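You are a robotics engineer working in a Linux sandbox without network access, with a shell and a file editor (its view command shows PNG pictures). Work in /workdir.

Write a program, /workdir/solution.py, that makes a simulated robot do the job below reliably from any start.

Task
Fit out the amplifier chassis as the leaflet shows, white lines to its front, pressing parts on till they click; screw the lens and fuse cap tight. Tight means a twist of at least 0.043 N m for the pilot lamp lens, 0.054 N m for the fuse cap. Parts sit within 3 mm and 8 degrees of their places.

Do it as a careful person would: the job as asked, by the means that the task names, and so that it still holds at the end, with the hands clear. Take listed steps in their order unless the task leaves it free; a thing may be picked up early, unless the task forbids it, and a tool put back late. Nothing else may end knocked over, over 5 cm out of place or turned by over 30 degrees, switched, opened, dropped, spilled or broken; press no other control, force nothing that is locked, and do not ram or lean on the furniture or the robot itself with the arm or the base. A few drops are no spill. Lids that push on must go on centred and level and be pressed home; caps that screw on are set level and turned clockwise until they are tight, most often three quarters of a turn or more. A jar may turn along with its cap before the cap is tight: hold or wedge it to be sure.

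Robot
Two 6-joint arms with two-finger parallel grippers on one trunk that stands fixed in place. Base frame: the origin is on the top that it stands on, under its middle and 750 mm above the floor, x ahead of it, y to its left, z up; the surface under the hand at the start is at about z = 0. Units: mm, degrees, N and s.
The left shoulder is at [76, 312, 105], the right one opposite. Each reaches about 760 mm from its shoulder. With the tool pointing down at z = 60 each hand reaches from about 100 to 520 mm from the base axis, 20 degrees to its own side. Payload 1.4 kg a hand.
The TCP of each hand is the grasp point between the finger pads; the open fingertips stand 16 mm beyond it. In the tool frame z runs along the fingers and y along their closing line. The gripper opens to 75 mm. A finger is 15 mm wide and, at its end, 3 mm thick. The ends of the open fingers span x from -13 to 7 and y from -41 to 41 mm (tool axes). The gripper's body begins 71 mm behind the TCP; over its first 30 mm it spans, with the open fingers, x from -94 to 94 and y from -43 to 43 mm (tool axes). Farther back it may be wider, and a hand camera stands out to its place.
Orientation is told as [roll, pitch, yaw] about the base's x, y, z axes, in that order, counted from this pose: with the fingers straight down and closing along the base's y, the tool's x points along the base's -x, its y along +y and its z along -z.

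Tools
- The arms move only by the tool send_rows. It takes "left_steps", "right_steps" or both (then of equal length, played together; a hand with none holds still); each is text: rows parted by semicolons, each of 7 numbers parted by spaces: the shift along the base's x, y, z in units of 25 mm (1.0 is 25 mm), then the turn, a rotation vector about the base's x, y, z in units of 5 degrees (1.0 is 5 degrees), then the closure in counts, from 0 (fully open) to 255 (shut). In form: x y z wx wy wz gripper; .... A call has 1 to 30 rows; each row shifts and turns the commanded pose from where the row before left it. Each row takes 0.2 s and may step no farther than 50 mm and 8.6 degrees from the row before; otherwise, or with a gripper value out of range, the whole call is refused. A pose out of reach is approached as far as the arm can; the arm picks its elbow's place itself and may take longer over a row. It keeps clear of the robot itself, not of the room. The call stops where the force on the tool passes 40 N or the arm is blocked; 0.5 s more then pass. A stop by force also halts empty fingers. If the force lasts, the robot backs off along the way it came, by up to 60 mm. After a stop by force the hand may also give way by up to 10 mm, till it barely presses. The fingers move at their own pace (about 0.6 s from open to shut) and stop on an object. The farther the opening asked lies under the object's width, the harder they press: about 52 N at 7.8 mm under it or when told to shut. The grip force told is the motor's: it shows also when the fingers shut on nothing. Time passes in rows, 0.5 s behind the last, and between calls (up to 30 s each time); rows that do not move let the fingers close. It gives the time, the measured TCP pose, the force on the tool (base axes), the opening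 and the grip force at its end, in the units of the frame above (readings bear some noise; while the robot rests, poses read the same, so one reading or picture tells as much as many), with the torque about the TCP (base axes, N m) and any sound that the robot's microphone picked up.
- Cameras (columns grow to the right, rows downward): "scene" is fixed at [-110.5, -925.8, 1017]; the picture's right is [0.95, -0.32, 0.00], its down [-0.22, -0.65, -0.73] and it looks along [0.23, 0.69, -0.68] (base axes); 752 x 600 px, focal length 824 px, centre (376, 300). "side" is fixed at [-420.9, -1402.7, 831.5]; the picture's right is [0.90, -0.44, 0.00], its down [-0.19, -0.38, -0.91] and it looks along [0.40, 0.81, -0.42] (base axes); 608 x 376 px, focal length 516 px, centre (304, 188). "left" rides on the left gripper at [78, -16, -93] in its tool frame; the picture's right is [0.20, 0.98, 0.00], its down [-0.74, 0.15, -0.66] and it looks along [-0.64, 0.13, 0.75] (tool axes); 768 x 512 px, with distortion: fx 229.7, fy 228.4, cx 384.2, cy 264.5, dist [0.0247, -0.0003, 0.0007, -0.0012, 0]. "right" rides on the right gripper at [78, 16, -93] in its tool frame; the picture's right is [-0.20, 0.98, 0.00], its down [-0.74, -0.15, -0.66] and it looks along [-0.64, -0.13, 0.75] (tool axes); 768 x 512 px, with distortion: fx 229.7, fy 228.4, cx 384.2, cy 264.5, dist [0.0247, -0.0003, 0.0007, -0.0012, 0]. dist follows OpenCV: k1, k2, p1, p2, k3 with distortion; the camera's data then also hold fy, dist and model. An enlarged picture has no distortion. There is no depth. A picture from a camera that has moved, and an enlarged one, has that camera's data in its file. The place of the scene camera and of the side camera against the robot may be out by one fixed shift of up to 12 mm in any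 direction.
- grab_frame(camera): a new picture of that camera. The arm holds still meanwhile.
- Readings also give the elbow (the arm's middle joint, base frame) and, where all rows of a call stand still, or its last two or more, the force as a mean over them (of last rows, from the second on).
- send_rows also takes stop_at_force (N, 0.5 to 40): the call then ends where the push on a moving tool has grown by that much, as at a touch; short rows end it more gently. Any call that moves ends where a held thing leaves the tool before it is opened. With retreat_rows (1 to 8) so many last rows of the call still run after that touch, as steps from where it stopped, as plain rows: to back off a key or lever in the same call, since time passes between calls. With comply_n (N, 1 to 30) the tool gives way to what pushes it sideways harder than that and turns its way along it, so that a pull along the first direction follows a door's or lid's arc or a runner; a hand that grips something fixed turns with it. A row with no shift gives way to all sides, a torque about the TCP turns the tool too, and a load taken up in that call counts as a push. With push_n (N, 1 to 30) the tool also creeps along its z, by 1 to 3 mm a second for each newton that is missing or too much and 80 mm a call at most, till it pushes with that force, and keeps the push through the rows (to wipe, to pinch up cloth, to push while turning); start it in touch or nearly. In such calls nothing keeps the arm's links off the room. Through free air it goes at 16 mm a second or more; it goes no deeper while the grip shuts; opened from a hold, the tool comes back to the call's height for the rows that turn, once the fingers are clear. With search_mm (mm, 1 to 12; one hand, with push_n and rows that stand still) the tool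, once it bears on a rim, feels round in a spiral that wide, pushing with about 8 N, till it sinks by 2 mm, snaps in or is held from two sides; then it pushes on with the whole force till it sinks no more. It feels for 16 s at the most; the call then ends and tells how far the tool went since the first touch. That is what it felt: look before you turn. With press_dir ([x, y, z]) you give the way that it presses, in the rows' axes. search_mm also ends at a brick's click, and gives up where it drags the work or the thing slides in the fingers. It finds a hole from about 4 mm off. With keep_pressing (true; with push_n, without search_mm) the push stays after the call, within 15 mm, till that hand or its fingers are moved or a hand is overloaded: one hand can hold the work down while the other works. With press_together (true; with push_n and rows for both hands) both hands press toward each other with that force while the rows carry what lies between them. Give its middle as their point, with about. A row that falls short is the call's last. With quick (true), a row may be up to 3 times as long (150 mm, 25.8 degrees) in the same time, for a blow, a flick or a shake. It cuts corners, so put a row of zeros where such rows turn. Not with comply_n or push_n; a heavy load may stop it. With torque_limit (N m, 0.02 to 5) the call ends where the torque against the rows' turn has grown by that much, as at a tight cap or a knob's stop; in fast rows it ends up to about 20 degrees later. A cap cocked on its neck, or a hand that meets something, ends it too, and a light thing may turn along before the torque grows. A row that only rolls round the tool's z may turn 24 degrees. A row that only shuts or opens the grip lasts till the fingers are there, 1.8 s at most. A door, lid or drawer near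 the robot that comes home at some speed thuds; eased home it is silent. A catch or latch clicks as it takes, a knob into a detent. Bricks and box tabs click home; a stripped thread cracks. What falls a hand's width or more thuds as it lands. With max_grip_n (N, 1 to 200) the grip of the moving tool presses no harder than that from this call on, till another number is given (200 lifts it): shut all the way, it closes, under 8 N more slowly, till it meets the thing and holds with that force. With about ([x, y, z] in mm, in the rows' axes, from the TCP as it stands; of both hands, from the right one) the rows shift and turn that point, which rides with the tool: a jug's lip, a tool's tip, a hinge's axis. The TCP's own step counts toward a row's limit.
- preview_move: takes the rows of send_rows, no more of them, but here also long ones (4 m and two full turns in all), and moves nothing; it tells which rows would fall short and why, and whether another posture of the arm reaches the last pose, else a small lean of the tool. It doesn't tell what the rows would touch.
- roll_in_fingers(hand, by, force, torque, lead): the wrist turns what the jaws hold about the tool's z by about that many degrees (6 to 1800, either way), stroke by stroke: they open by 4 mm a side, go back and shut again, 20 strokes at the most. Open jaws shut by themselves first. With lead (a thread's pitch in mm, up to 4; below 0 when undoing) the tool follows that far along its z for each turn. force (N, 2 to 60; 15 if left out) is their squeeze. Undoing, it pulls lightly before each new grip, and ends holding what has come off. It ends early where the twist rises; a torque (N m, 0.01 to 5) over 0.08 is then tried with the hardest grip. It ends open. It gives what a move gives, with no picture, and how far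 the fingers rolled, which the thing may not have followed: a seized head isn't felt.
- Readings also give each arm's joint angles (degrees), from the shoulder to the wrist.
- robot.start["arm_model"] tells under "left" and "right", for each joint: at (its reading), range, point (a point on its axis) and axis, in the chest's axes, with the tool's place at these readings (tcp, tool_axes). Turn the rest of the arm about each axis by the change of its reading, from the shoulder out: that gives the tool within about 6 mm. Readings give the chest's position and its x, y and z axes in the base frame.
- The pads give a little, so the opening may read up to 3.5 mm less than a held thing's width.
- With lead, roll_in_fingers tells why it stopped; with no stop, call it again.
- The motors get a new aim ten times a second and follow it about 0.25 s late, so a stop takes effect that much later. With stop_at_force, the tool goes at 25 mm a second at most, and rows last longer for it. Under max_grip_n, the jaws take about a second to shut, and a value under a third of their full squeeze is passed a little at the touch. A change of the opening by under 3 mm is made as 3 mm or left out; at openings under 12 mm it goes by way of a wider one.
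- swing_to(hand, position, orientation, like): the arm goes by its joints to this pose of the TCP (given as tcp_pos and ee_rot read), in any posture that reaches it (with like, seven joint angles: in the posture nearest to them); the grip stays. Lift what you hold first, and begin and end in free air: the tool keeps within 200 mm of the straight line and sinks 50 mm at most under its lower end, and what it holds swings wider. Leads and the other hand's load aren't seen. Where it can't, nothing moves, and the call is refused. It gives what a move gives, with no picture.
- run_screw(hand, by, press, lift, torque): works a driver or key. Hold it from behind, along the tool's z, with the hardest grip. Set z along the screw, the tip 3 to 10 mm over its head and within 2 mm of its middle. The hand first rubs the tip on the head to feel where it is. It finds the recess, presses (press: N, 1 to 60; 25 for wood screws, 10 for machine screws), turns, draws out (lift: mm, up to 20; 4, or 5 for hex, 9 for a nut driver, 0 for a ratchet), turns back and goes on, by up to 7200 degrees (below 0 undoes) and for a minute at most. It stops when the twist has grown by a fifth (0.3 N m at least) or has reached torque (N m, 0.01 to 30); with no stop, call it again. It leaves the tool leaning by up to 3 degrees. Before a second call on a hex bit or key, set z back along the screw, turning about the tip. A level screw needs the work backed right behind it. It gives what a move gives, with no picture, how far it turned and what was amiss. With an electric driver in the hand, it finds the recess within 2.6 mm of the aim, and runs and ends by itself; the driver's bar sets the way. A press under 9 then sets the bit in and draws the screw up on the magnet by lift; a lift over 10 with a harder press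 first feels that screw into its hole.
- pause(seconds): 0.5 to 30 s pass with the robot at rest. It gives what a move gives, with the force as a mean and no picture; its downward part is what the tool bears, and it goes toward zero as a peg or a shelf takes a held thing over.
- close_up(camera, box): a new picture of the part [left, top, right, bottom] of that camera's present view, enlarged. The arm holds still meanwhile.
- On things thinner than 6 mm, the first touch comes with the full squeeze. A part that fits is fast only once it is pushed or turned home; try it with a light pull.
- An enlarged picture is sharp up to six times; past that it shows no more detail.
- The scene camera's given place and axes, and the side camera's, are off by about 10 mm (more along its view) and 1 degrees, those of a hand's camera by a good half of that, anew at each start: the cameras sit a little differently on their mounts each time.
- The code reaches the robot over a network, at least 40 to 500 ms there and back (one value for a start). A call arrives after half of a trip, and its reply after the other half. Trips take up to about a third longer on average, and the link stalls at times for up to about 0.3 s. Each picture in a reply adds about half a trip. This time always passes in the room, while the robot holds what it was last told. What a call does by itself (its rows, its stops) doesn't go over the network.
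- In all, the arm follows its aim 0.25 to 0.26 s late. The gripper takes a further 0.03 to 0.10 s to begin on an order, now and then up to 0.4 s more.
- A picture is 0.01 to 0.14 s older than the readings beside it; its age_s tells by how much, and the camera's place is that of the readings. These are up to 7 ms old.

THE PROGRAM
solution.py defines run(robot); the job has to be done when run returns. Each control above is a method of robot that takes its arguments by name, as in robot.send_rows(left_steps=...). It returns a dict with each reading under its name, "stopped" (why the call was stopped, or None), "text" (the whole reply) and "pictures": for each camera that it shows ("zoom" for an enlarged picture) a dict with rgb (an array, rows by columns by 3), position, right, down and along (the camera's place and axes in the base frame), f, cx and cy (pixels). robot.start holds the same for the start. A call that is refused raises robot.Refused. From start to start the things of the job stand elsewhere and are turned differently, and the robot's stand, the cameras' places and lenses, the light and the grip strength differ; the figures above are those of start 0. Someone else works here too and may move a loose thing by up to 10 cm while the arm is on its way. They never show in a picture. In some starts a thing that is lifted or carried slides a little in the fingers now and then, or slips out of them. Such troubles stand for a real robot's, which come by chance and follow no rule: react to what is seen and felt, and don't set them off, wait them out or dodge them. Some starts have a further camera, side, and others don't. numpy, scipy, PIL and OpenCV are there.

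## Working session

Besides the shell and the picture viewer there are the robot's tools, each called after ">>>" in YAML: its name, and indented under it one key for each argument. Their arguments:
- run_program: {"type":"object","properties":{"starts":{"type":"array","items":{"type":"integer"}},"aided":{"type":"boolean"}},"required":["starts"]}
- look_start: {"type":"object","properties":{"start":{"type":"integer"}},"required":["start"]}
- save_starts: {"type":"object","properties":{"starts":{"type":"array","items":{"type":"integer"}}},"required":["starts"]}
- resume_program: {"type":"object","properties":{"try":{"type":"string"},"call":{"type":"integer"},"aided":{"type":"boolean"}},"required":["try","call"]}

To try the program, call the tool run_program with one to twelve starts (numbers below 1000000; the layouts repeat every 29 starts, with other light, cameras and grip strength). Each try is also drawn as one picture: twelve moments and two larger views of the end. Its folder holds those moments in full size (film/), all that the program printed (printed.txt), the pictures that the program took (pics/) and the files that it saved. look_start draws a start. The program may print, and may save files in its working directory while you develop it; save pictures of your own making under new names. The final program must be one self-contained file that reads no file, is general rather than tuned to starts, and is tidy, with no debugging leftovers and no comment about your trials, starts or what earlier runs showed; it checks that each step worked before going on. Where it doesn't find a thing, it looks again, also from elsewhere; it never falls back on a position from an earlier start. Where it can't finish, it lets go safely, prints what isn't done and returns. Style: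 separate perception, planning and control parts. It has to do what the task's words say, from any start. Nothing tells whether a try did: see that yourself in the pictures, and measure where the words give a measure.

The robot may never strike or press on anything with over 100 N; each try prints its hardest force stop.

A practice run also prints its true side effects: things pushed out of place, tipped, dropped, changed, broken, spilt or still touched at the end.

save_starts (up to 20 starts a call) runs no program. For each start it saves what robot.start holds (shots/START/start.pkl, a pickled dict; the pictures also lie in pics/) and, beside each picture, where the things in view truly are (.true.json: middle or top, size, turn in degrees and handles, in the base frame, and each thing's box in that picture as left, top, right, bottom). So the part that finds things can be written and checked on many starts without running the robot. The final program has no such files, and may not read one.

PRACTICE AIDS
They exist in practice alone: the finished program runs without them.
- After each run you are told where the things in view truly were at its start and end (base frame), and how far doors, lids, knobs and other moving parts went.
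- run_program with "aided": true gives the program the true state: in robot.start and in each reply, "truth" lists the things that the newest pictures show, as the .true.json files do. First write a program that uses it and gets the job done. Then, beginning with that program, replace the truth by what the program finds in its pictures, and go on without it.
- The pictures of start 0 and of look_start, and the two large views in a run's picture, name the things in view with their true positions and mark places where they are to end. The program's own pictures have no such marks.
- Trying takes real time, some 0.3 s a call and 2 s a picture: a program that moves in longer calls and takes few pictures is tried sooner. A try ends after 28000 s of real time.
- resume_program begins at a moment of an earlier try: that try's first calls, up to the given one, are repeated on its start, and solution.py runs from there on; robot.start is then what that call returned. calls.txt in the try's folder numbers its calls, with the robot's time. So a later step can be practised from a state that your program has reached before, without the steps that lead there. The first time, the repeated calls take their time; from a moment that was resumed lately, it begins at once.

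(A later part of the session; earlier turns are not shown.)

View /workdir/v/m1.png

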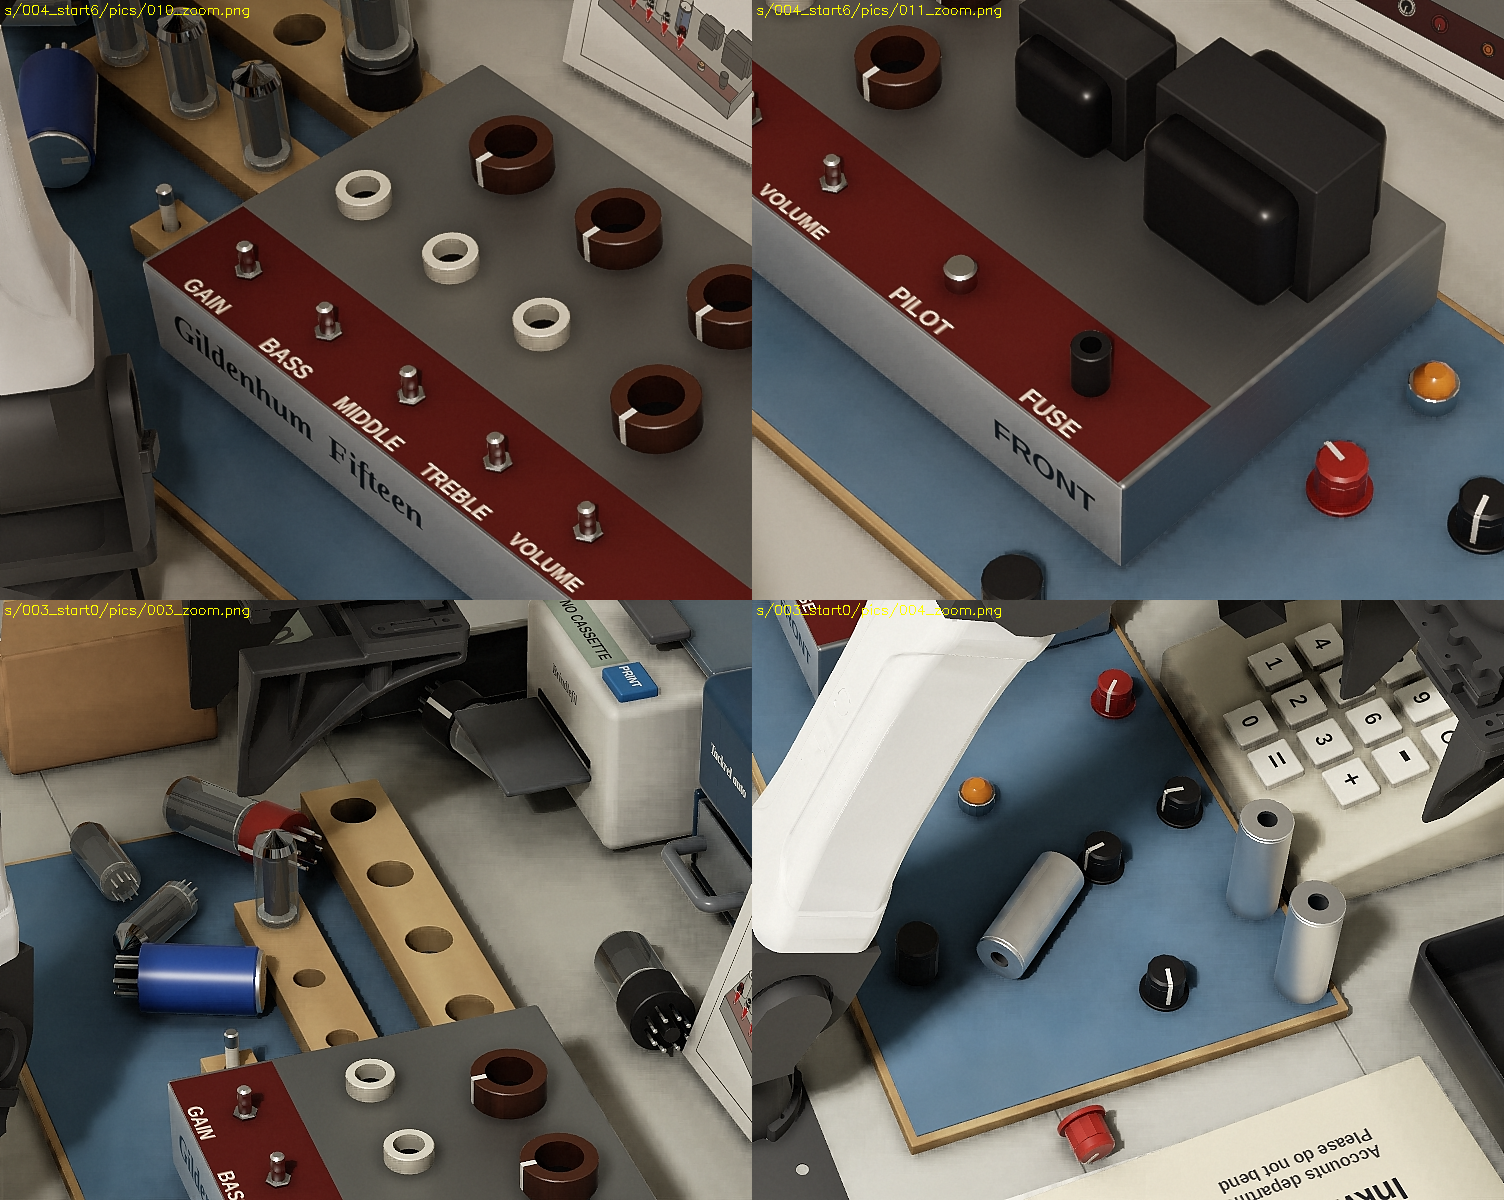

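```bash
cd /workdir; which gcc cc g++ clang; python3 -V; pip list 2>/dev/null | head -40
cat > solution.py <<'E'
import time, numpy as np
def show(tag,r,h='left'):
    print(tag,'t',r['t'],r[h+'_tcp_pos'],r[h+'_ee_rot'],'F',r[h+'_force'],r[h+'_moment'],'gap',r[h+'_finger_gap'],r[h+'_gripper_force'],'q',r[h+'_joint angles'],r['stopped'],list(r.get('pictures',{})))
def run(robot):
    t0=time.time()
    show('start',robot.start)
    r=robot.send_rows(left_steps="0 0 1 0 0 0 0; 0 0 1 0 0 0 0"); show('up50',r); print(r['text']); print(list(r.keys())); print(time.time()-t0)
    r=robot.send_rows(left_steps="0 0 0 0 0 0 0"); show('zero',r); print(time.time()-t0)
    r=robot.send_rows(left_steps="0 0 0 0 0 0 0"); show('zero',r); print(time.time()-t0)
    r=robot.pause(seconds=1); show('pause',r); print(r['text']); print(time.time()-t0)
    for i in range(6):
        r=robot.send_rows(left_steps="0.04 0 0 0 0 0 0"); show('x+1',r)
    for i in range(6):
        r=robot.send_rows(left_steps="-0.04 0 0 0 0 0 0"); show('x-1',r)
    for i in range(6):
        r=robot.send_rows(left_steps="0 0.04 0 0 0 0 0"); show('y+1',r)
    print(time.time()-t0)
    r=robot.preview_move(left_steps="0 -20 0 0 0 0 0"); print(r['text']); print(list(r.keys())); print(time.time()-t0)
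    r=robot.grab_frame(camera='left'); print(r['text']); print(list(r.keys())); print(time.time()-t0)
    r=robot.close_up(camera='left',box=[256,120,512,291]); print(r['text']); print(list(r.keys())); print(time.time()-t0)
    print({k:(v if k!='rgb' else v.shape) for k,v in r['pictures']['zoom'].items()})
    r=robot.swing_to(hand='left',position=[280,300,200],orientation=[0,0,0]); show('swing',r); print(r['text']); print(time.time()-t0)
E
```

```text
Python 3.13.15which: no gcc in (/usr/local/sbin:/usr/local/bin:/usr/sbin:/usr/bin:/sbin:/bin)
which: no cc in (/usr/local/sbin:/usr/local/bin:/usr/sbin:/usr/bin:/sbin:/bin)
which: no g++ in (/usr/local/sbin:/usr/local/bin:/usr/sbin:/usr/bin:/sbin:/bin)
which: no clang in (/usr/local/sbin:/usr/local/bin:/usr/sbin:/usr/bin:/sbin:/bin)
```

>>> run_program:
  starts: [0]

```text
start 0: the program crashed; ended at 19 s after 26 calls; force stops 0; side effects: none; picture: runs/005_start0/film.png
truly, at the start (base frame, mm): mains fuse middle [217.0, 347.0, 25.0], turned -90.0 degrees; power tube middle [416.0, 348.0, 16.0], turned -5.0 degrees; power tube middle [417.0, 586.0, 16.0], turned -165.0 degrees; rectifier tube middle [275.0, 530.0, 25.0], turned 125.0 degrees; filter capacitor middle [216.0, 414.0, 25.0], turned 41.0 degrees; preamp tube middle [270.0, 452.0, 42.0], turned -90.0 degrees; preamp tube middle [206.0, 528.0, 19.0], turned -173.0 degrees; preamp tube middle [216.0, 473.0, 19.0], turned -31.0 degrees; tube shield middle [227.0, -267.0, 21.0], turned -52.0 degrees; tube shield middle [339.0, -287.0, 41.0], turned -90.0 degrees; tube shield middle [339.0, -339.0, 41.0], turned -90.0 degrees; fuse cap middle [166.0, -270.0, 22.0], turned 172.0 degrees; pilot lamp lens middle [232.0, -184.0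, 17.0], turned 0.0 degrees; amplifier knob middle [327.0, -145.0, 18.0], turned -45.0 degrees; amplifier knob middle [329.0, -224.0, 18.0], turned -97.0 degrees; amplifier knob middle [276.0, -243.0, 18.0], turned -80.0 degrees
truly, at the end (base frame, mm): mains fuse middle [217.0, 347.0, 25.0], turned -90.0 degrees; power tube middle [416.0, 348.0, 16.0], turned -5.0 degrees; power tube middle [417.0, 586.0, 16.0], turned -165.0 degrees; rectifier tube middle [275.0, 530.0, 25.0], turned 125.0 degrees; filter capacitor middle [216.0, 414.0, 25.0], turned 41.0 degrees; preamp tube middle [270.0, 452.0, 42.0], turned -90.0 degrees; preamp tube middle [206.0, 528.0, 19.0], turned -173.0 degrees; preamp tube middle [216.0, 473.0, 19.0], turned -31.0 degrees; tube shield middle [227.0, -267.0, 21.0], turned -52.0 degrees; tube shield middle [339.0, -287.0, 41.0], turned -90.0 degrees; tube shield middle [339.0, -339.0, 41.0], turned -90.0 degrees; fuse cap middle [166.0, -270.0, 22.0], turned 172.0 degrees; pilot lamp lens middle [232.0, -184.0, 17.0], turned 0.0 degrees; amplifier knob middle [327.0, -145.0, 18.0], turned -45.0 degrees; amplifier knob middle [329.0, -224.0, 18.0], turned -97.0 degrees; amplifier knob middle [276.0, -243.0, 18.0], turned -80.0 degrees
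, 0.5, 0.6] [0.03, 0.01, 0.02] gap 75.1 0.1 q [-36.9, 6.7, 0.0, 87.6, 85.0, 90.2, -36.8] None []
y+1 t 14.5 [256.5, 482.8, 168.2] [0.5, -0.3, 0.1] F [-0.1, -0.2, 0.2] [-0.03, -0.03, 0.02] gap 75.1 0.1 q [-37.1, 6.7, 0.0, 87.6, 85.1, 90.2, -37.0] None []
y+1 t 15.3 [256.0, 483.5, 168.5] [0.6, -0.4, 0.1] F [-1.3, -1.6, -1.5] [0.01, -0.01, 0.03] gap 75.1 0.1 q [-37.3, 6.8, 0.0, 87.5, 85.1, 90.2, -37.2] None []
y+1 t 16.1 [257.0, 484.7, 169.5] [0.7, -0.6, 0.0] F [0.9, 1.1, 1.2] [0.01, 0.03, 0.01] gap 75.1 0.0 q [-37.3, 6.8, 0.0, 87.2, 85.1, 90.2, -37.4] None []
y+1 t 16.9 [255.8, 485.7, 169.5] [0.7, -0.5, 0.0] F [-1.0, 0.1, -0.1] [-0.01, -0.01, -0.02] gap 75.1 0.1 q [-37.6, 6.8, 0.0, 87.1, 85.2, 90.2, -37.6] None []
y+1 t 17.7 [257.1, 485.9, 169.8] [0.7, -0.5, 0.0] F [0.2, -0.7, -1.1] [0.0, 0.0, 0.0] gap 75.1 0.1 q [-37.5, 7.0, 0.0, 86.9, 85.3, 90.2, -37.5] None []
y+1 t 18.5 [256.7, 486.4, 169.6] [0.7, -0.6, 0.0] F [0.2, 0.5, -0.2] [0.04, 0.02, 0.0] gap 75.1 0.0 q [-37.7, 7.0, 0.0, 86.9, 85.2, 90.2, -37.7] None []
14.723946332931519
left hand would fall short: row 1 (row 1: joint 4 at its end (1 is at the shoulder); short by 61.0 mm and 0.0 degrees; no clear posture reaches the last pose from here; it does with the tool turned by [-15.0, 0.0, 0.0] degrees about the base axes)
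['stopped', 'text', 'left hand would fall short', 'pictures']
14.854321956634521
taken
['stopped', 'text', 'taken', 'pictures']
15.65824031829834
3.00 times; it has an f, cx and cy of its own
['stopped', 'text', '3.00 times; it has an f, cx and cy of its own', 'pictures']
16.268153429031372
{'position': array([177.1, 469.2, 261.1]), 'right': array([-0.202 ,  0.9793,  0.0104]), 'down': array([0.7319, 0.144 , 0.6659]), 'along': array([ 0.6507,  0.1421, -0.7459]), 'f': 688.6, 'cx': 383.7, 'cy': 432.1, 'age_s': 0.112, 'rgb': (512, 768, 3)}
Traceback (most recent call last):
  File "solution.py", line 22, in run
    r=robot.swing_to(hand='left',position=[280,300,200],orientation=[0,0,0]); show('swing',r); print(r['text']); print(time.time()-t0)
Refused: it found no way there; nothing moved
```

```bash
cd /workdir; d=$(ls -d runs/* | tail -1); cat $d/printed.txt; ls $d/pics | wc -l
```

```text
start t 0.0 [256.8, 482.3, 119.2] [0.6, -0.4, 0.0] F [-0.6, 0.1, 0.3] [0.04, 0.03, 0.0] gap 75.1 0.1 q [-37.0, 5.8, 0.0, 99.7, 73.7, 90.2, -37.0] None ['scene', 'right', 'left', 'side']
up50 t 1.0 [255.0, 481.1, 168.0] [0.6, -0.5, 0.1] F [0.5, -0.2, -0.9] [0.02, -0.02, 0.0] gap 75.1 0.0 q [-37.1, 6.1, 0.0, 88.3, 84.8, 90.2, -36.9] None []
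t: 1.0
left_tcp_pos: [255.0, 481.1, 168.0]
left_ee_rot: [0.6, -0.5, 0.1]
left_force: [0.5, -0.2, -0.9]
left_moment: [0.02, -0.02, 0.0]
left_finger_gap: 75.1
left_gripper_force: 0.0
left_joint angles: [-37.1, 6.1, 0.0, 88.3, 84.8, 90.2, -36.9]
left_elbow: [98.1, 329.0, 368.0]
right_tcp_pos: [395.8, -296.9, 122.1]
right_ee_rot: [0.2, 2.1, 0.0]
right_force: [0.2, -0.2, 0.1]
right_moment: [0.0, -0.02, 0.0]
right_finger_gap: 75.1
right_gripper_force: 0.1
right_joint angles: [0.4, 26.3, 0.0, 73.1, 82.6, 89.8, 0.4]
right_elbow: [196.9, -299.0, 342.1]
left joints allow a turn about the tool's z of: [80.0, -160.0]
chest position: [0.1, 0.1, 105.1]
chest axes: [[1.0, 0.0, 0.0], [0.0, 1.0, 0.0], [0.0, 0.0, 1.0]]
['stopped', 'text', 't', 'left_tcp_pos', 'left_ee_rot', 'left_force', 'left_moment', 'left_finger_gap', 'left_gripper_force', 'left_joint angles', 'left_elbow', 'right_tcp_pos', 'right_ee_rot', 'right_force', 'right_moment', 'right_finger_gap', 'right_gripper_force', 'right_joint angles', 'right_elbow', "left joints allow a turn about the tool's z of", 'chest position', 'chest axes', 'pictures']
0.735480785369873
zero t 1.8 [255.1, 481.2, 167.9] [0.7, -0.5, 0.1] F [-0.7, -0.8, -0.6] [0.01, 0.0, 0.0] gap 75.1 0.0 q [-37.1, 6.1, 0.0, 88.3, 84.8, 90.2, -36.9] None []
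1.3250412940979004
zero t 2.6 [255.1, 481.2, 168.0] [0.7, -0.5, 0.1] F [-0.7, 0.0, -0.8] [0.02, 0.04, 0.04] gap 75.1 0.0 q [-37.1, 6.1, 0.0, 88.3, 84.8, 90.2, -36.9] None []
1.9112796783447266
pause t 4.2 [255.2, 481.2, 168.0] [0.7, -0.5, 0.1] F [0.1, -0.1, 0.7] [0.0, -0.03, -0.01] gap 75.1 0.0 q [-37.1, 6.1, 0.0, 88.3, 84.8, 90.2, -36.9] None []
t: 4.2
left_tcp_pos: [255.2, 481.2, 168.0]
left_ee_rot: [0.7, -0.5, 0.1]
left_force: [0.1, -0.1, 0.7]
left_mean force: [-0.2, -0.44, -0.2]
left_moment: [0.0, -0.03, -0.01]
left_finger_gap: 75.1
left_gripper_force: 0.0
left_joint angles: [-37.1, 6.1, 0.0, 88.3, 84.8, 90.2, -36.9]
left_elbow: [98.1, 329.0, 368.0]
right_tcp_pos: [395.8, -296.9, 122.2]
right_ee_rot: [0.2, 2.1, 0.0]
right_force: [0.2, 1.1, 0.0]
right_mean force: [-0.03, 0.15, -0.06]
right_moment: [0.01, -0.01, -0.01]
right_finger_gap: 75.1
right_gripper_force: 0.2
right_joint angles: [0.4, 26.3, 0.0, 73.1, 82.6, 89.8, 0.4]
right_elbow: [196.9, -299.0, 342.1]
chest position: [0.1, 0.1, 105.1]
chest axes: [[1.0, 0.0, 0.0], [0.0, 1.0, 0.0], [0.0, 0.0, 1.0]]
3.1159796714782715
x+1 t 4.9 [256.1, 481.8, 168.7] [0.7, -0.5, 0.1] F [0.4, 0.6, -0.2] [0.0, 0.02, -0.01] gap 75.1 0.0 q [-37.0, 6.3, 0.0, 87.8, 85.0, 90.2, -36.9] None []
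x+1 t 5.7 [257.8, 481.9, 168.8] [0.7, -0.6, -0.1] F [-0.3, 0.6, 1.5] [-0.01, -0.02, -0.02] gap 75.1 0.1 q [-36.8, 6.5, 0.0, 87.6, 85.0, 90.2, -36.9] None []
x+1 t 6.5 [259.0, 482.5, 168.9] [0.7, -0.6, 0.0] F [-0.7, 0.7, 0.1] [0.0, 0.0, 0.01] gap 75.1 0.0 q [-36.8, 6.9, 0.0, 87.2, 85.0, 90.2, -36.8] None []
x+1 t 7.3 [260.4, 482.5, 169.0] [0.7, -0.6, 0.0] F [0.1, 0.0, -0.5] [0.02, 0.0, 0.01] gap 75.1 0.1 q [-36.6, 7.1, 0.0, 86.9, 85.0, 90.2, -36.6] None []
x+1 t 8.2 [261.6, 482.7, 168.5] [0.7, -0.6, 0.0] F [-1.9, 0.2, -1.2] [0.02, -0.01, -0.03] gap 75.1 0.0 q [-36.5, 7.3, 0.0, 86.8, 85.0, 90.2, -36.5] None []
x+1 t 9.0 [263.4, 482.8, 168.6] [0.7, -0.6, 0.0] F [-0.4, -1.2, -0.2] [-0.02, -0.01, -0.03] gap 75.1 0.0 q [-36.3, 7.6, 0.0, 86.4, 85.0, 90.2, -36.4] None []
x-1 t 9.8 [263.1, 483.2, 168.7] [0.8, -0.6, 0.0] F [-0.5, -0.2, -0.4] [-0.01, 0.04, -0.03] gap 75.1 0.1 q [-36.4, 7.6, 0.0, 86.4, 85.0, 90.2, -36.4] None []
x-1 t 10.6 [262.2, 482.8, 167.8] [0.7, -0.5, 0.0] F [2.5, 1.4, 0.1] [-0.02, 0.01, -0.04] gap 75.1 0.0 q [-36.4, 7.5, 0.0, 86.7, 85.0, 90.2, -36.5] None []
x-1 t 11.4 [261.3, 483.2, 168.4] [0.6, -0.5, 0.1] F [0.4, -0.3, 0.6] [0.01, 0.0, 0.03] gap 75.1 0.0 q [-36.7, 7.5, 0.0, 86.6, 85.1, 90.2, -36.6] None []
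x-1 t 12.2 [259.7, 483.0, 168.6] [0.6, -0.5, 0.1] F [1.2, 1.4, 0.0] [0.01, -0.03, 0.0] gap 75.1 0.1 q [-36.8, 7.2, 0.0, 86.9, 85.2, 90.2, -36.7] None []
x-1 t 12.9 [258.6, 482.9, 168.0] [0.6, -0.4, 0.1] F [0.9, 1.1, -0.6] [-0.03, -0.02, 0.03] gap 75.1 0.1 q [-36.9, 7.1, 0.0, 87.2, 85.1, 90.2, -36.8] None []
x-1 t 13.7 [257.3, 482.1, 168.1] [0.6, -0.4, 0.1] F [0.0, 0.5, 0.6] [0.03, 0.01, 0.02] gap 75.1 0.1 q [-36.9, 6.7, 0.0, 87.6, 85.0, 90.2, -36.8] None []
y+1 t 14.5 [256.5, 482.8, 168.2] [0.5, -0.3, 0.1] F [-0.1, -0.2, 0.2] [-0.03, -0.03, 0.02] gap 75.1 0.1 q [-37.1, 6.7, 0.0, 87.6, 85.1, 90.2, -37.0] None []
y+1 t 15.3 [256.0, 483.5, 168.5] [0.6, -0.4, 0.1] F [-1.3, -1.6, -1.5] [0.01, -0.01, 0.03] gap 75.1 0.1 q [-37.3, 6.8, 0.0, 87.5, 85.1, 90.2, -37.2] None []
y+1 t 16.1 [257.0, 484.7, 169.5] [0.7, -0.6, 0.0] F [0.9, 1.1, 1.2] [0.01, 0.03, 0.01] gap 75.1 0.0 q [-37.3, 6.8, 0.0, 87.2, 85.1, 90.2, -37.4] None []
y+1 t 16.9 [255.8, 485.7, 169.5] [0.7, -0.5, 0.0] F [-1.0, 0.1, -0.1] [-0.01, -0.01, -0.02] gap 75.1 0.1 q [-37.6, 6.8, 0.0, 87.1, 85.2, 90.2, -37.6] None []
y+1 t 17.7 [257.1, 485.9, 169.8] [0.7, -0.5, 0.0] F [0.2, -0.7, -1.1] [0.0, 0.0, 0.0] gap 75.1 0.1 q [-37.5, 7.0, 0.0, 86.9, 85.3, 90.2, -37.5] None []
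y+1 t 18.5 [256.7, 486.4, 169.6] [0.7, -0.6, 0.0] F [0.2, 0.5, -0.2] [0.04, 0.02, 0.0] gap 75.1 0.0 q [-37.7, 7.0, 0.0, 86.9, 85.2, 90.2, -37.7] None []
14.723946332931519
left hand would fall short: row 1 (row 1: joint 4 at its end (1 is at the shoulder); short by 61.0 mm and 0.0 degrees; no clear posture reaches the last pose from here; it does with the tool turned by [-15.0, 0.0, 0.0] degrees about the base axes)
['stopped', 'text', 'left hand would fall short', 'pictures']
14.854321956634521
taken
['stopped', 'text', 'taken', 'pictures']
15.65824031829834
3.00 times; it has an f, cx and cy of its own
['stopped', 'text', '3.00 times; it has an f, cx and cy of its own', 'pictures']
16.268153429031372
{'position': array([177.1, 469.2, 261.1]), 'right': array([-0.202 ,  0.9793,  0.0104]), 'down': array([0.7319, 0.144 , 0.6659]), 'along': array([ 0.6507,  0.1421, -0.7459]), 'f': 688.6, 'cx': 383.7, 'cy': 432.1, 'age_s': 0.112, 'rgb': (512, 768, 3)}
Traceback (most recent call last):
  File "solution.py", line 22, in run
    r=robot.swing_to(hand='left',position=[280,300,200],orientation=[0,0,0]); show('swing',r); print(r['text']); print(time.time()-t0)
Refused: it found no way there; nothing moved
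12
```

```bash
cd /workdir; df -h . | tail -1; python3 -c "
import importlib
for m in ['torch','sklearn','numba','matplotlib','skimage','jax']:
    print(m, importlib.util.find_spec(m) is not None) if True else 0
" 2>&1 | tail -7; mkdir -p src exp
cat > src/a_geometry.py <<'E'
import math

import cv2
import numpy as np
from scipy import ndimage
from scipy.optimize import least_squares
from scipy.spatial.transform import Rotation

# ======================================================================================
# Geometry. Lengths are in mm, angles in degrees; a pose is a 4 x 4 matrix.
# ======================================================================================

EX, EY, EZ = np.eye(3)
TOOL_DOWN = np.diag([-1.0, 1.0, -1.0])


def vec(*values):
    return np.array(values, float)


def unit(v):
    v = np.asarray(v, float)
    return v / (np.linalg.norm(v, axis=-1, keepdims=True) + 1e-12)


def norm(v):
    return float(np.linalg.norm(v))


def wrap(angle):
    return (angle + 180.0) % 360.0 - 180.0


def heading(v):
    return math.degrees(math.atan2(v[1], v[0]))


def level(angle):
    """The horizontal unit vector with this heading."""
    return vec(math.cos(math.radians(angle)), math.sin(math.radians(angle)), 0.0)


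def angle_between(a, b):
    return math.degrees(math.acos(np.clip(unit(a) @ unit(b), -1.0, 1.0)))


def rot(rotation_vector):
    return cv2.Rodrigues(np.radians(np.asarray(rotation_vector, float)))[0]


def rotvec(R):
    return Rotation.from_matrix(R[:3, :3]).as_rotvec(degrees=True)


def align(a, b):
    """The smallest rotation that takes direction a to direction b."""
    axis = np.cross(unit(a), unit(b))
    return rot(unit(axis) * angle_between(a, b))


def pose(R=np.eye(3), p=(0.0, 0.0, 0.0)):
    T = np.eye(4)
    T[:3, :3], T[:3, 3] = R, p
    return T


def inv(T):
    return pose(T[:3, :3].T, -T[:3, :3].T @ T[:3, 3])


def apply(T, points):
    return np.asarray(points, float) @ T[:3, :3].T + T[:3, 3]


def shifted(T, shift):
    return pose(T[:3, :3], T[:3, 3] + shift)


def turned(T, rotation_vector, about):
    R = rot(rotation_vector)
    return pose(R @ T[:3, :3], about + R @ (T[:3, 3] - about))


def blend(A, B, share):
    R = rot(share * rotvec(B[:3, :3] @ A[:3, :3].T)) @ A[:3, :3]
    return pose(R, A[:3, 3] + share * (B[:3, 3] - A[:3, 3]))


def pose_gap(A, B):
    """The distance and the angle between two poses."""
    return norm(A[:3, 3] - B[:3, 3]), norm(rotvec(A[:3, :3] @ B[:3, :3].T))


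def frame_on_axis(axis, front=EX):
    """A rotation whose z is the axis and whose x lies toward front."""
    z = unit(axis)
    if abs(z @ unit(front)) > 0.99:
        front = EY if abs(z[1]) < 0.9 else EZ
    y = unit(np.cross(z, front))
    return np.column_stack([np.cross(y, z), y, z])


# ======================================================================================
# Arm kinematics. The joints are swing, shoulder, elbow, wrist pitch, wrist yaw and roll,
# all with the right arm's signs and with the wrist yaw counted from straight.
# ======================================================================================


class Kinematics:
    SHOULDER_OUT = 20.0
    UPPER_ARM = 264.0
    FOREARM = 252.24
    FOREARM_BEND = 13.76
    WRIST = 74.0
    HAND = vec(44.0, 0.0, 166.3)

    def __init__(self, model, chest):
        self.sign = model["axis"][0][2]
        self.base = vec(*model["point"][0][:2], 0.0) + vec(0.0, 0.0, chest[2])
        ends = np.array([self.from_reading([r[k] for r in model["range"]]) for k in (0, 1)])
        self.low, self.high = ends.min(0), ends.max(0)

    def from_reading(self, a):
        s = self.sign
        return vec(s * a[0], a[1], a[3], a[4], s * (a[5] - 90.0), s * a[6])

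    def chain(self, q):
        """The shoulder, elbow, wrist and hand root as points, and the tool's pose."""
        out = level(q[0])
        side = np.cross(EZ, out)

        def way(pitch):
            return out * math.sin(math.radians(pitch)) + EZ * math.cos(math.radians(pitch))

        shoulder = self.base + self.SHOULDER_OUT * out
        elbow = shoulder + self.UPPER_ARM * way(q[1])
        wrist = elbow + self.FOREARM * way(q[1] + q[2] - self.FOREARM_BEND)
        z = way(q[1] + q[2] + q[3])
        root = wrist + self.WRIST * z
        R = np.column_stack([np.cross(side, z), side, z]) @ rot(EX * q[4]) @ rot(EZ * q[5])
        return np.array([shoulder, elbow, wrist, root]), pose(R, root + R @ self.HAND)

    def forward(self, q):
        return self.chain(q)[1]

    def inverse(self, T):
        """The joints for a tool pose, whatever their limits; None out of reach."""
        R = T[:3, :3]
        root = T[:3, 3] - R @ self.HAND - self.base
        swing = heading(root)
        out = level(swing)
        side = vec(-out[1], out[0], 0.0)
        z = R[:, 2]
        yaw = -math.degrees(math.asin(max(-1.0, min(1.0, z @ side))))
        pitch = math.atan2(z @ out, z[2]) % (2 * math.pi)
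        r = root @ out - self.WRIST * math.sin(pitch) - self.SHOULDER_OUT
        h = root[2] - self.WRIST * math.cos(pitch)
        a, b = self.UPPER_ARM, self.FOREARM
        c = (r * r + h * h - a * a - b * b) / (2 * a * b)
        if abs(c) > 0.995:
            return None
        bend = math.acos(c)
        shoulder = math.degrees(math.atan2(r, h) - math.atan2(b * math.sin(bend), a + b * c))
        elbow = math.degrees(bend) + self.FOREARM_BEND
        x = out * math.cos(pitch) - EZ * math.sin(pitch)
        roll = math.degrees(math.atan2(-x @ R[:, 1], x @ R[:, 0]))
        return vec(swing, shoulder, elbow, math.degrees(pitch) - shoulder - elbow, yaw, roll)

    def margin(self, q):
        """How far the joints stay from their limits."""
        return -99.0 if q is None else float(min((q - self.low).min(), (self.high - q).min()))


def pose_from_reading(position, roll_pitch_yaw):
    R = Rotation.from_euler("xyz", roll_pitch_yaw, degrees=True).as_matrix()
    return pose(R @ TOOL_DOWN, position)
E
cat > dev/t1.py <<'E'
import pickle
exec(open('/workdir/src/a_geometry.py').read())
np.set_printoptions(precision=2,suppress=True,linewidth=150)
for s in (0,1,3):
    st=pickle.load(open(f'/workdir/shots/{s}/start.pkl','rb'))
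    for h in ('left','right'):
        K=Kinematics(st['arm_model'][h],st['chest position'])
        q=K.from_reading(st[h+'_joint angles']); T=pose_from_reading(st[h+'_tcp_pos'],st[h+'_ee_rot'])
        print(h,q,K.inverse(T),pose_gap(K.forward(q),T),K.low,K.high)
        p=st['pictures'][h]; C=pose(np.column_stack([p['right'],p['down'],p['along']]),p['position'])
        print((inv(T)@C)[:3].ravel(), p['f'],p['cx'],p['cy'],p['dist'])
K=Kinematics(st['arm_model']['right'],st['chest position'])
for tilt in (0,10,20,30,45):
    out=[]
    for r in (60,100,150,200,250,300,350,400,450,500,550):
        zs=[z for z in range(0,500,5) if K.margin(K.inverse(pose(rot(EY*-tilt)@TOOL_DOWN,(60+r,-300,z))))>2]
        out.append(f"{r}:{(min(zs),max(zs)) if zs else None}")
    print(tilt,*out)
E
python3 dev/t1.py
```

```text
/dev/vda        252G  1.6G   80G   2% /
Traceback (most recent call last):
  File "<string>", line 4, in <module>
    print(m, importlib.util.find_spec(m) is not None) if True else 0
             ^^^^^^^^^^^^^^
AttributeError: module 'importlib' has no attribute 'util'
left [37.   5.8 99.7 73.7 -0.2 37. ] [37.    5.88 99.68 73.76 -0.24 37.  ] (0.2724689356907919, 0.12550006930839708) [-173.  -88.    2.  -88.  -88. -118.] [148. 118. 175.  88.  88. 118.]
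[  0.2   -0.74  -0.64  78.46   0.98   0.15   0.13 -16.33  -0.    -0.66   0.75 -92.53] 229.7 384.2 264.5 [ 0.02 -0.    0.   -0.    0.  ]
right [ 0.4 26.3 73.1 82.6 -0.2  0.4] [ 0.34 26.34 73.11 82.65 -0.21  0.34] (0.4571736389122237, 0.099636231865729) [-148.  -88.    2.  -88.  -88. -118.] [173. 118. 175.  88.  88. 118.]
[ -0.2   -0.74  -0.64  78.09   0.98  -0.15  -0.13  16.53   0.    -0.66   0.75 -93.74] 229.7 384.2 264.5 [ 0.02 -0.    0.   -0.    0.  ]
left [ 76.9   1.2 102.5  76.   -0.3  76.6] [ 76.76   1.2  102.6   75.98  -0.36  76.46] (0.704723848147812, 0.09901041501211959) [-173.  -88.    2.  -88.  -88. -118.] [148. 118. 175.  88.  88. 118.]
[  0.2   -0.74  -0.64  76.47   0.98   0.15   0.13 -14.92   0.    -0.66   0.75 -92.38] 229.7 384.2 264.5 [ 0.02 -0.    0.   -0.    0.  ]
right [ 0.4 26.2 73.3 82.1 -0.1  0.4] [ 0.39 26.2  73.31 82.09 -0.11  0.39] (0.06423659931404252, 0.011191509111698677) [-148.  -88.    2.  -88.  -88. -118.] [173. 118. 175.  88.  88. 118.]
[ -0.2   -0.74  -0.64  76.26   0.98  -0.15  -0.13  15.96   0.    -0.66   0.76 -94.18] 229.7 384.2 264.5 [ 0.02 -0.    0.   -0.    0.  ]
left [78.4 16.7 84.7 78.4 -0.5 78.2] [78.38 16.65 84.67 78.47 -0.45 78.18] (0.5046219406493836, 0.0486133378429189) [-173.  -88.    2.  -88.  -88. -118.] [148. 118. 175.  88.  88. 118.]
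[  0.2   -0.74  -0.64  78.3    0.98   0.15   0.13 -15.54  -0.    -0.66   0.75 -92.64] 229.7 384.2 264.5 [ 0.02 -0.    0.   -0.    0.  ]
right [ 0.3 26.2 73.7 81.7 -0.2  0.4] [ 0.35 26.27 73.57 81.76 -0.21  0.45] (0.4571115673187436, 0.011256618584076228) [-148.  -88.    2.  -88.  -88. -118.] [173. 118. 175.  88.  88. 118.]
[ -0.2   -0.74  -0.64  78.08   0.98  -0.15  -0.13  16.5    0.    -0.66   0.75 -93.8 ] 229.7 384.2 264.5 [ 0.02 -0.    0.   -0.    0.  ]
0 60:(0, 110) 100:(0, 140) 150:(0, 160) 200:(0, 170) 250:(0, 170) 300:(0, 160) 350:(0, 135) 400:(0, 100) 450:(0, 40) 500:None 550:None
10 60:(0, 120) 100:(0, 155) 150:(0, 185) 200:(0, 200) 250:(0, 205) 300:(0, 205) 350:(0, 190) 400:(0, 165) 450:(0, 120) 500:(0, 40) 550:None
20 60:(0, 135) 100:(0, 180) 150:(0, 215) 200:(0, 240) 250:(0, 250) 300:(0, 250) 350:(0, 240) 400:(0, 220) 450:(0, 190) 500:(0, 130) 550:(0, 25)
30 60:(15, 150) 100:(0, 210) 150:(0, 255) 200:(0, 280) 250:(0, 295) 300:(0, 300) 350:(0, 290) 400:(0, 275) 450:(0, 250) 500:(0, 200) 550:(0, 130)
45 60:None 100:(70, 275) 150:(0, 320) 200:(0, 350) 250:(0, 365) 300:(0, 370) 350:(0, 365) 400:(0, 355) 450:(0, 325) 500:(0, 290) 550:(0, 235)
```

```bash
cd /workdir; cat > exp/base0.py <<'E'

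import pickle, time
np.set_printoptions(precision=1,suppress=True,linewidth=170)
LOG=[]
class A0:
    def __init__(s,robot,name):
        s.robot=robot; s.name=name; s.K=Kinematics(robot.start['arm_model'][name],robot.start['chest position']); s.grip=0; s.take(robot.start)
    def take(s,r):
        n=s.name
        s.r=r; s.T=pose_from_reading(r[n+'_tcp_pos'],r[n+'_ee_rot']); s.q=s.K.from_reading(r[n+'_joint angles'])
        s.F=np.array(r[n+'_force']); s.M=np.array(r[n+'_moment']); s.gap=r[n+'_finger_gap']
    def rows(s,poses,step=40,turn=8,start=None):
        out=[]; A=s.T if start is None else start
        for B in poses:
            d,a=pose_gap(A,B); n=max(1,math.ceil(max(d/step,a/turn)))
            dp=(B[:3,3]-A[:3,3])/n/25; w=rotvec(B[:3,:3]@A[:3,:3].T)/n/5
            out+=[' '.join(f'{v:.4f}' for v in (*dp,*w))+f' {s.grip}']*n
            A=B
        return out
    def send(s,rows,**kw):
        for i in range(0,len(rows),30):
            r=s.robot.send_rows(**{s.name+'_steps':'; '.join(rows[i:i+30])},**kw); s.take(r)
            if r['stopped']: print('STOP',r['stopped']); break
        return r
    def line(s,*poses,step=40,turn=8,**kw):
        return s.send(s.rows(poses,step,turn),**kw)
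    def joints(s,T):
        q1=s.K.inverse(T); q0=s.K.inverse(s.T)
        assert s.K.margin(q1)>0,(q1,T)
        P=[s.K.forward(q0+(q1-q0)*t) for t in np.linspace(0,1,61)]
        keep=[];A=s.T
        for i in range(1,61):
            if i==60 or (lambda g:g[0]>45 or g[1]>8.2)(pose_gap(A,P[i+1])): keep.append(P[i]); A=P[i]
        return s.line(*keep,step=49,turn=8.5)
    def settle(s,T,n=3,tol=0.7):
        for i in range(n):
            d,a=pose_gap(s.T,T)
            if d<tol and a<0.5: break
            s.line(T)
    def fingers(s,g,**kw):
        s.grip=g; return s.send([f'0 0 0 0 0 0 {g}'],**kw)
    def show(s,tag):
        print(tag,f"t={s.r['t']}",s.T[:3,3],s.r[s.name+'_ee_rot'],'F',s.F,np.round(s.M*100),'gap',s.gap,s.r[s.name+'_gripper_force'],s.r['stopped'] or '', s.r.get('sound',''))
    def pic(s,box=None,cam=None,tag=''):
        cam=cam or s.name
        r=s.robot.grab_frame(camera=cam) if box is None else s.robot.close_up(camera=cam,box=[int(b) for b in box])
        p=dict(list(r['pictures'].values())[0]); 
        LOG.append(dict(p,cam=cam,arm=s.name,T=s.T.copy(),q=s.q.copy(),gap=s.gap,tag=tag,box=box,truth=r.get('truth')))
        cv2.imwrite(f'p{len(LOG)-1:03d}.jpg',p['rgb'][...,::-1],[cv2.IMWRITE_JPEG_QUALITY,97]); LOG[-1].pop('rgb')
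        return p
def tool(p,yaw=0,tilt=(0,0)):
    return pose(rot(vec(tilt[0],tilt[1],0))@rot(EZ*yaw)@TOOL_DOWN,p)
def save():
    pickle.dump(LOG,open('log.pkl','wb'))
E
cat > dev/t2.py <<'E'
import pickle
exec(open('/workdir/src/a_geometry.py').read())
exec(open('/workdir/exp/base0.py').read())
st=pickle.load(open(f'/workdir/shots/0/start.pkl','rb'))
for h,pts in (('left',[(300,600),(300,450),(300,300),(300,150),(250,0)]),('right',[(280,-300),(280,-150),(250,0)])):
    K=Kinematics(st['arm_model'][h],st['chest position'])
    p=st['pictures'][h]; C=inv(pose_from_reading(st[h+'_tcp_pos'],st[h+'_ee_rot']))@pose(np.column_stack([p['right'],p['down'],p['along']]),p['position'])
    aim=C[:3,:3]@unit(vec(0,-0.55,1))
    for x,y in pts:
      for off in (0,15,30):
        best=None
        for az in range(0,360,30):
            d=rot(level(az)*off)@-EZ
            for yaw in range(-180,180,10):
                R=align(rot(EZ*yaw)@TOOL_DOWN@aim,d)@rot(EZ*yaw)@TOOL_DOWN
                for dist in range(480,150,-20):
                    T=pose(R,vec(x,y,10)-d*dist-R@C[:3,3]); q=K.inverse(T)
                    if K.margin(q)>4:
                        if best is None or dist>best[0]: best=(dist,yaw,az,T[:3,3],q)
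                        break
            if off==0:break
        print(h,x,y,off,best)
E
python3 dev/t2.py
```

```text
left 300 600 0 (300, -180, 0, array([242.6, 588. , 202.5]), array([  69.5,    5.8,   83.8,   83.8,   10.4, -111.1]))
left 300 600 15 (380, -180, 330, array([207.8, 529.3, 263.4]), array([  75.1,  -16.3,   93.9,   82.4,   14.9, -105.1]))
left 300 600 30 (420, -80, 300, array([190.1, 469.1, 278.1]), array([ 32.7, -36.2, 104. ,  80.6, -10.8, 109.2]))
left 300 450 0 (280, 150, 0, array([244.3, 468.3, 182.5]), array([ 60.6,  -8.8, 102.6,  83.8,  12. , -89.7]))
left 300 450 15 (320, -100, 270, array([248.4, 391.5, 216.2]), array([  5.4, -28.8, 109.7,  83.7, -10.9, 103.6]))
left 300 450 30 (340, -100, 270, array([188.2, 391.6, 214. ]), array([ 15.4, -53.3, 121.6,  80.9,  -4.5, 110. ]))
left 300 300 0 (260, -140, 0, array([263.7, 253.9, 162.5]), array([-34.3, -20.1, 115.5,  83.8, -12.3, 105.8]))
left 300 300 15 (280, -130, 210, array([250.7, 287.3, 185. ]), array([-18.4, -32. , 116. ,  83.1,  -2.3, 109.1]))
left 300 300 30 (320, 60, 300, array([223.1, 298.8, 216.6]), array([ 11.6, -32.2, 107. ,  83.5,   1.1, -44.4]))
left 300 150 0 (280, 90, 0, array([288. , 207.4, 182.5]), array([ -3.9, -11.1, 104.5,  83.3,  11.8, -94.2]))
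left 300 150 15 (320, -170, 210, array([218.8, 174.2, 213.6]), array([-60.6, -32.3, 112.8,  83.2, -12.4, 108. ]))
left 300 150 30 (360, 70, 270, array([183.8, 207.4, 234.5]), array([-15.1, -45.1, 111.7,  83.9,   4.8, -79.9]))
left 250 0 0 (280, 60, 0, array([268.3,  55.7, 182.5]), array([-35.7,   5.1,  89.1,  82. ,  11.7, -96.1]))
left 250 0 15 (360, 60, 210, array([237.5, 110.8, 244.1]), array([-24.1, -13.5,  96.1,  83.9,  21. , -84.1]))
left 250 0 30 (420, 60, 240, array([137.1, 132.1, 276.3]), array([ -51.9,  -41.2,  103.9,   83.4,    0.2, -105.4]))
right 280 -300 0 (240, -140, 0, array([ 228.7, -327.3,  141.4]), array([-34.4, -34.2, 127.7,  80.8, -10.9, 106.1]))
right 280 -300 15 (280, -110, 210, array([ 227.8, -310.8,  183. ]), array([-21.8, -34. , 116.6,  83.9,  -2.9,  85.7]))
right 280 -300 30 (300, -90, 240, array([ 185.7, -308.1,  186.3]), array([-40.9, -48.7, 122.5,  83.2, -15.9,  46.2]))
right 280 -150 0 (280, -100, 0, array([ 258.2, -203.9,  181.4]), array([  6.7, -20.9, 111.7,  83.3, -10.7, 107.3]))
right 280 -150 15 (320, -100, 270, array([ 205.6, -204.4,  209. ]), array([ 12.7, -42.3, 117.4,  83.7,  -7.1, 111. ]))
right 280 -150 30 (340, -80, 270, array([ 165.4, -208.1,  211.1]), array([ 21.1, -55. , 120.6,  82.5,  -1.3,  94.9]))
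right 250 0 0 (300, -70, 0, array([258.1, -57.5, 201.4]), array([ 37.5,   0.4,  89.8,  83.8, -10.7, 108. ]))
right 250 0 15 (360, -70, 300, array([203.8, -89.5, 247.6]), array([ 41.4, -21.8,  99.7,  80.9,  -7.5, 109.7]))
right 250 0 30 (420, -60, 300, array([ 137.2, -131.4,  275.3]), array([ 52.2, -41.3, 104.3,  83.2,   0.1, 105.7]))
```

```bash
cd /workdir; cat > exp/e1.py <<'E'
def run(robot):
    t0=time.time()
    L=A0(robot,'left'); R=A0(robot,'right')
    def shots(A,tag):
        A.show(tag); A.pic(tag=tag)
        for b in ([20,0,404,256],[364,0,748,256]): A.pic(b,tag=tag)
    def out(A,p,yaw,t):
        d=unit(vec(p[0]-60,p[1]-A.K.base[1],0))
        return pose(rot(np.cross(d,EZ)*t)@rot(EZ*(heading(d)+yaw))@TOOL_DOWN,p)
    L.line(shifted(L.T,EZ*(160-L.T[2,3])))
    R.line(shifted(R.T,vec(-60,0,150-R.T[2,3])))
    for p,yaw,t in (((240,600,190),-90,12),((300,500,200),-90,12),((240,560,190),90,12),((260,420,190),90,12),((250,380,190),0,12),((260,300,190),0,12),((270,200,200),0,14),((280,200,190),-90,12),((280,100,190),-90,12),((280,170,190),90,12),((260,300,180),0,12)):
        T=out(L,p,yaw,t)
        if L.K.margin(L.K.inverse(T))<1: print('skip',p,L.K.inverse(T)); continue
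        L.joints(T); shots(L,f'L{p}{yaw}')
    L.pic([256,130,512,301],tag='tips'); L.fingers(255); L.pic(tag='shut'); L.pic([256,130,512,301],tag='shut'); L.fingers(128); L.pic(tag='half'); L.pic([256,130,512,301],tag='half'); L.show('half'); L.fingers(0)
    for p,yaw,t in (((260,-330,180),-90,12),((260,-250,180),90,12),((250,-240,180),0,12),((250,-130,190),0,12),((270,-130,190),90,12),((270,-130,190),-90,12),((270,-20,190),90,14),((250,0,190),0,14)):
        T=out(R,p,yaw,t)
        if R.K.margin(R.K.inverse(T))<1: print('skip',p,R.K.inverse(T)); continue
        R.joints(T); shots(R,f'R{p}{yaw}')
    R.pic([256,130,512,301],tag='tips'); R.fingers(255); R.pic(tag='shut'); R.pic([256,130,512,301],tag='shut'); R.fingers(128); R.pic(tag='half'); R.pic([256,130,512,301],tag='half'); R.fingers(0)
    save(); print('wall',time.time()-t0)
E
cat src/a_geometry.py exp/base0.py exp/e1.py > solution.py
```

```text
(no output)
```

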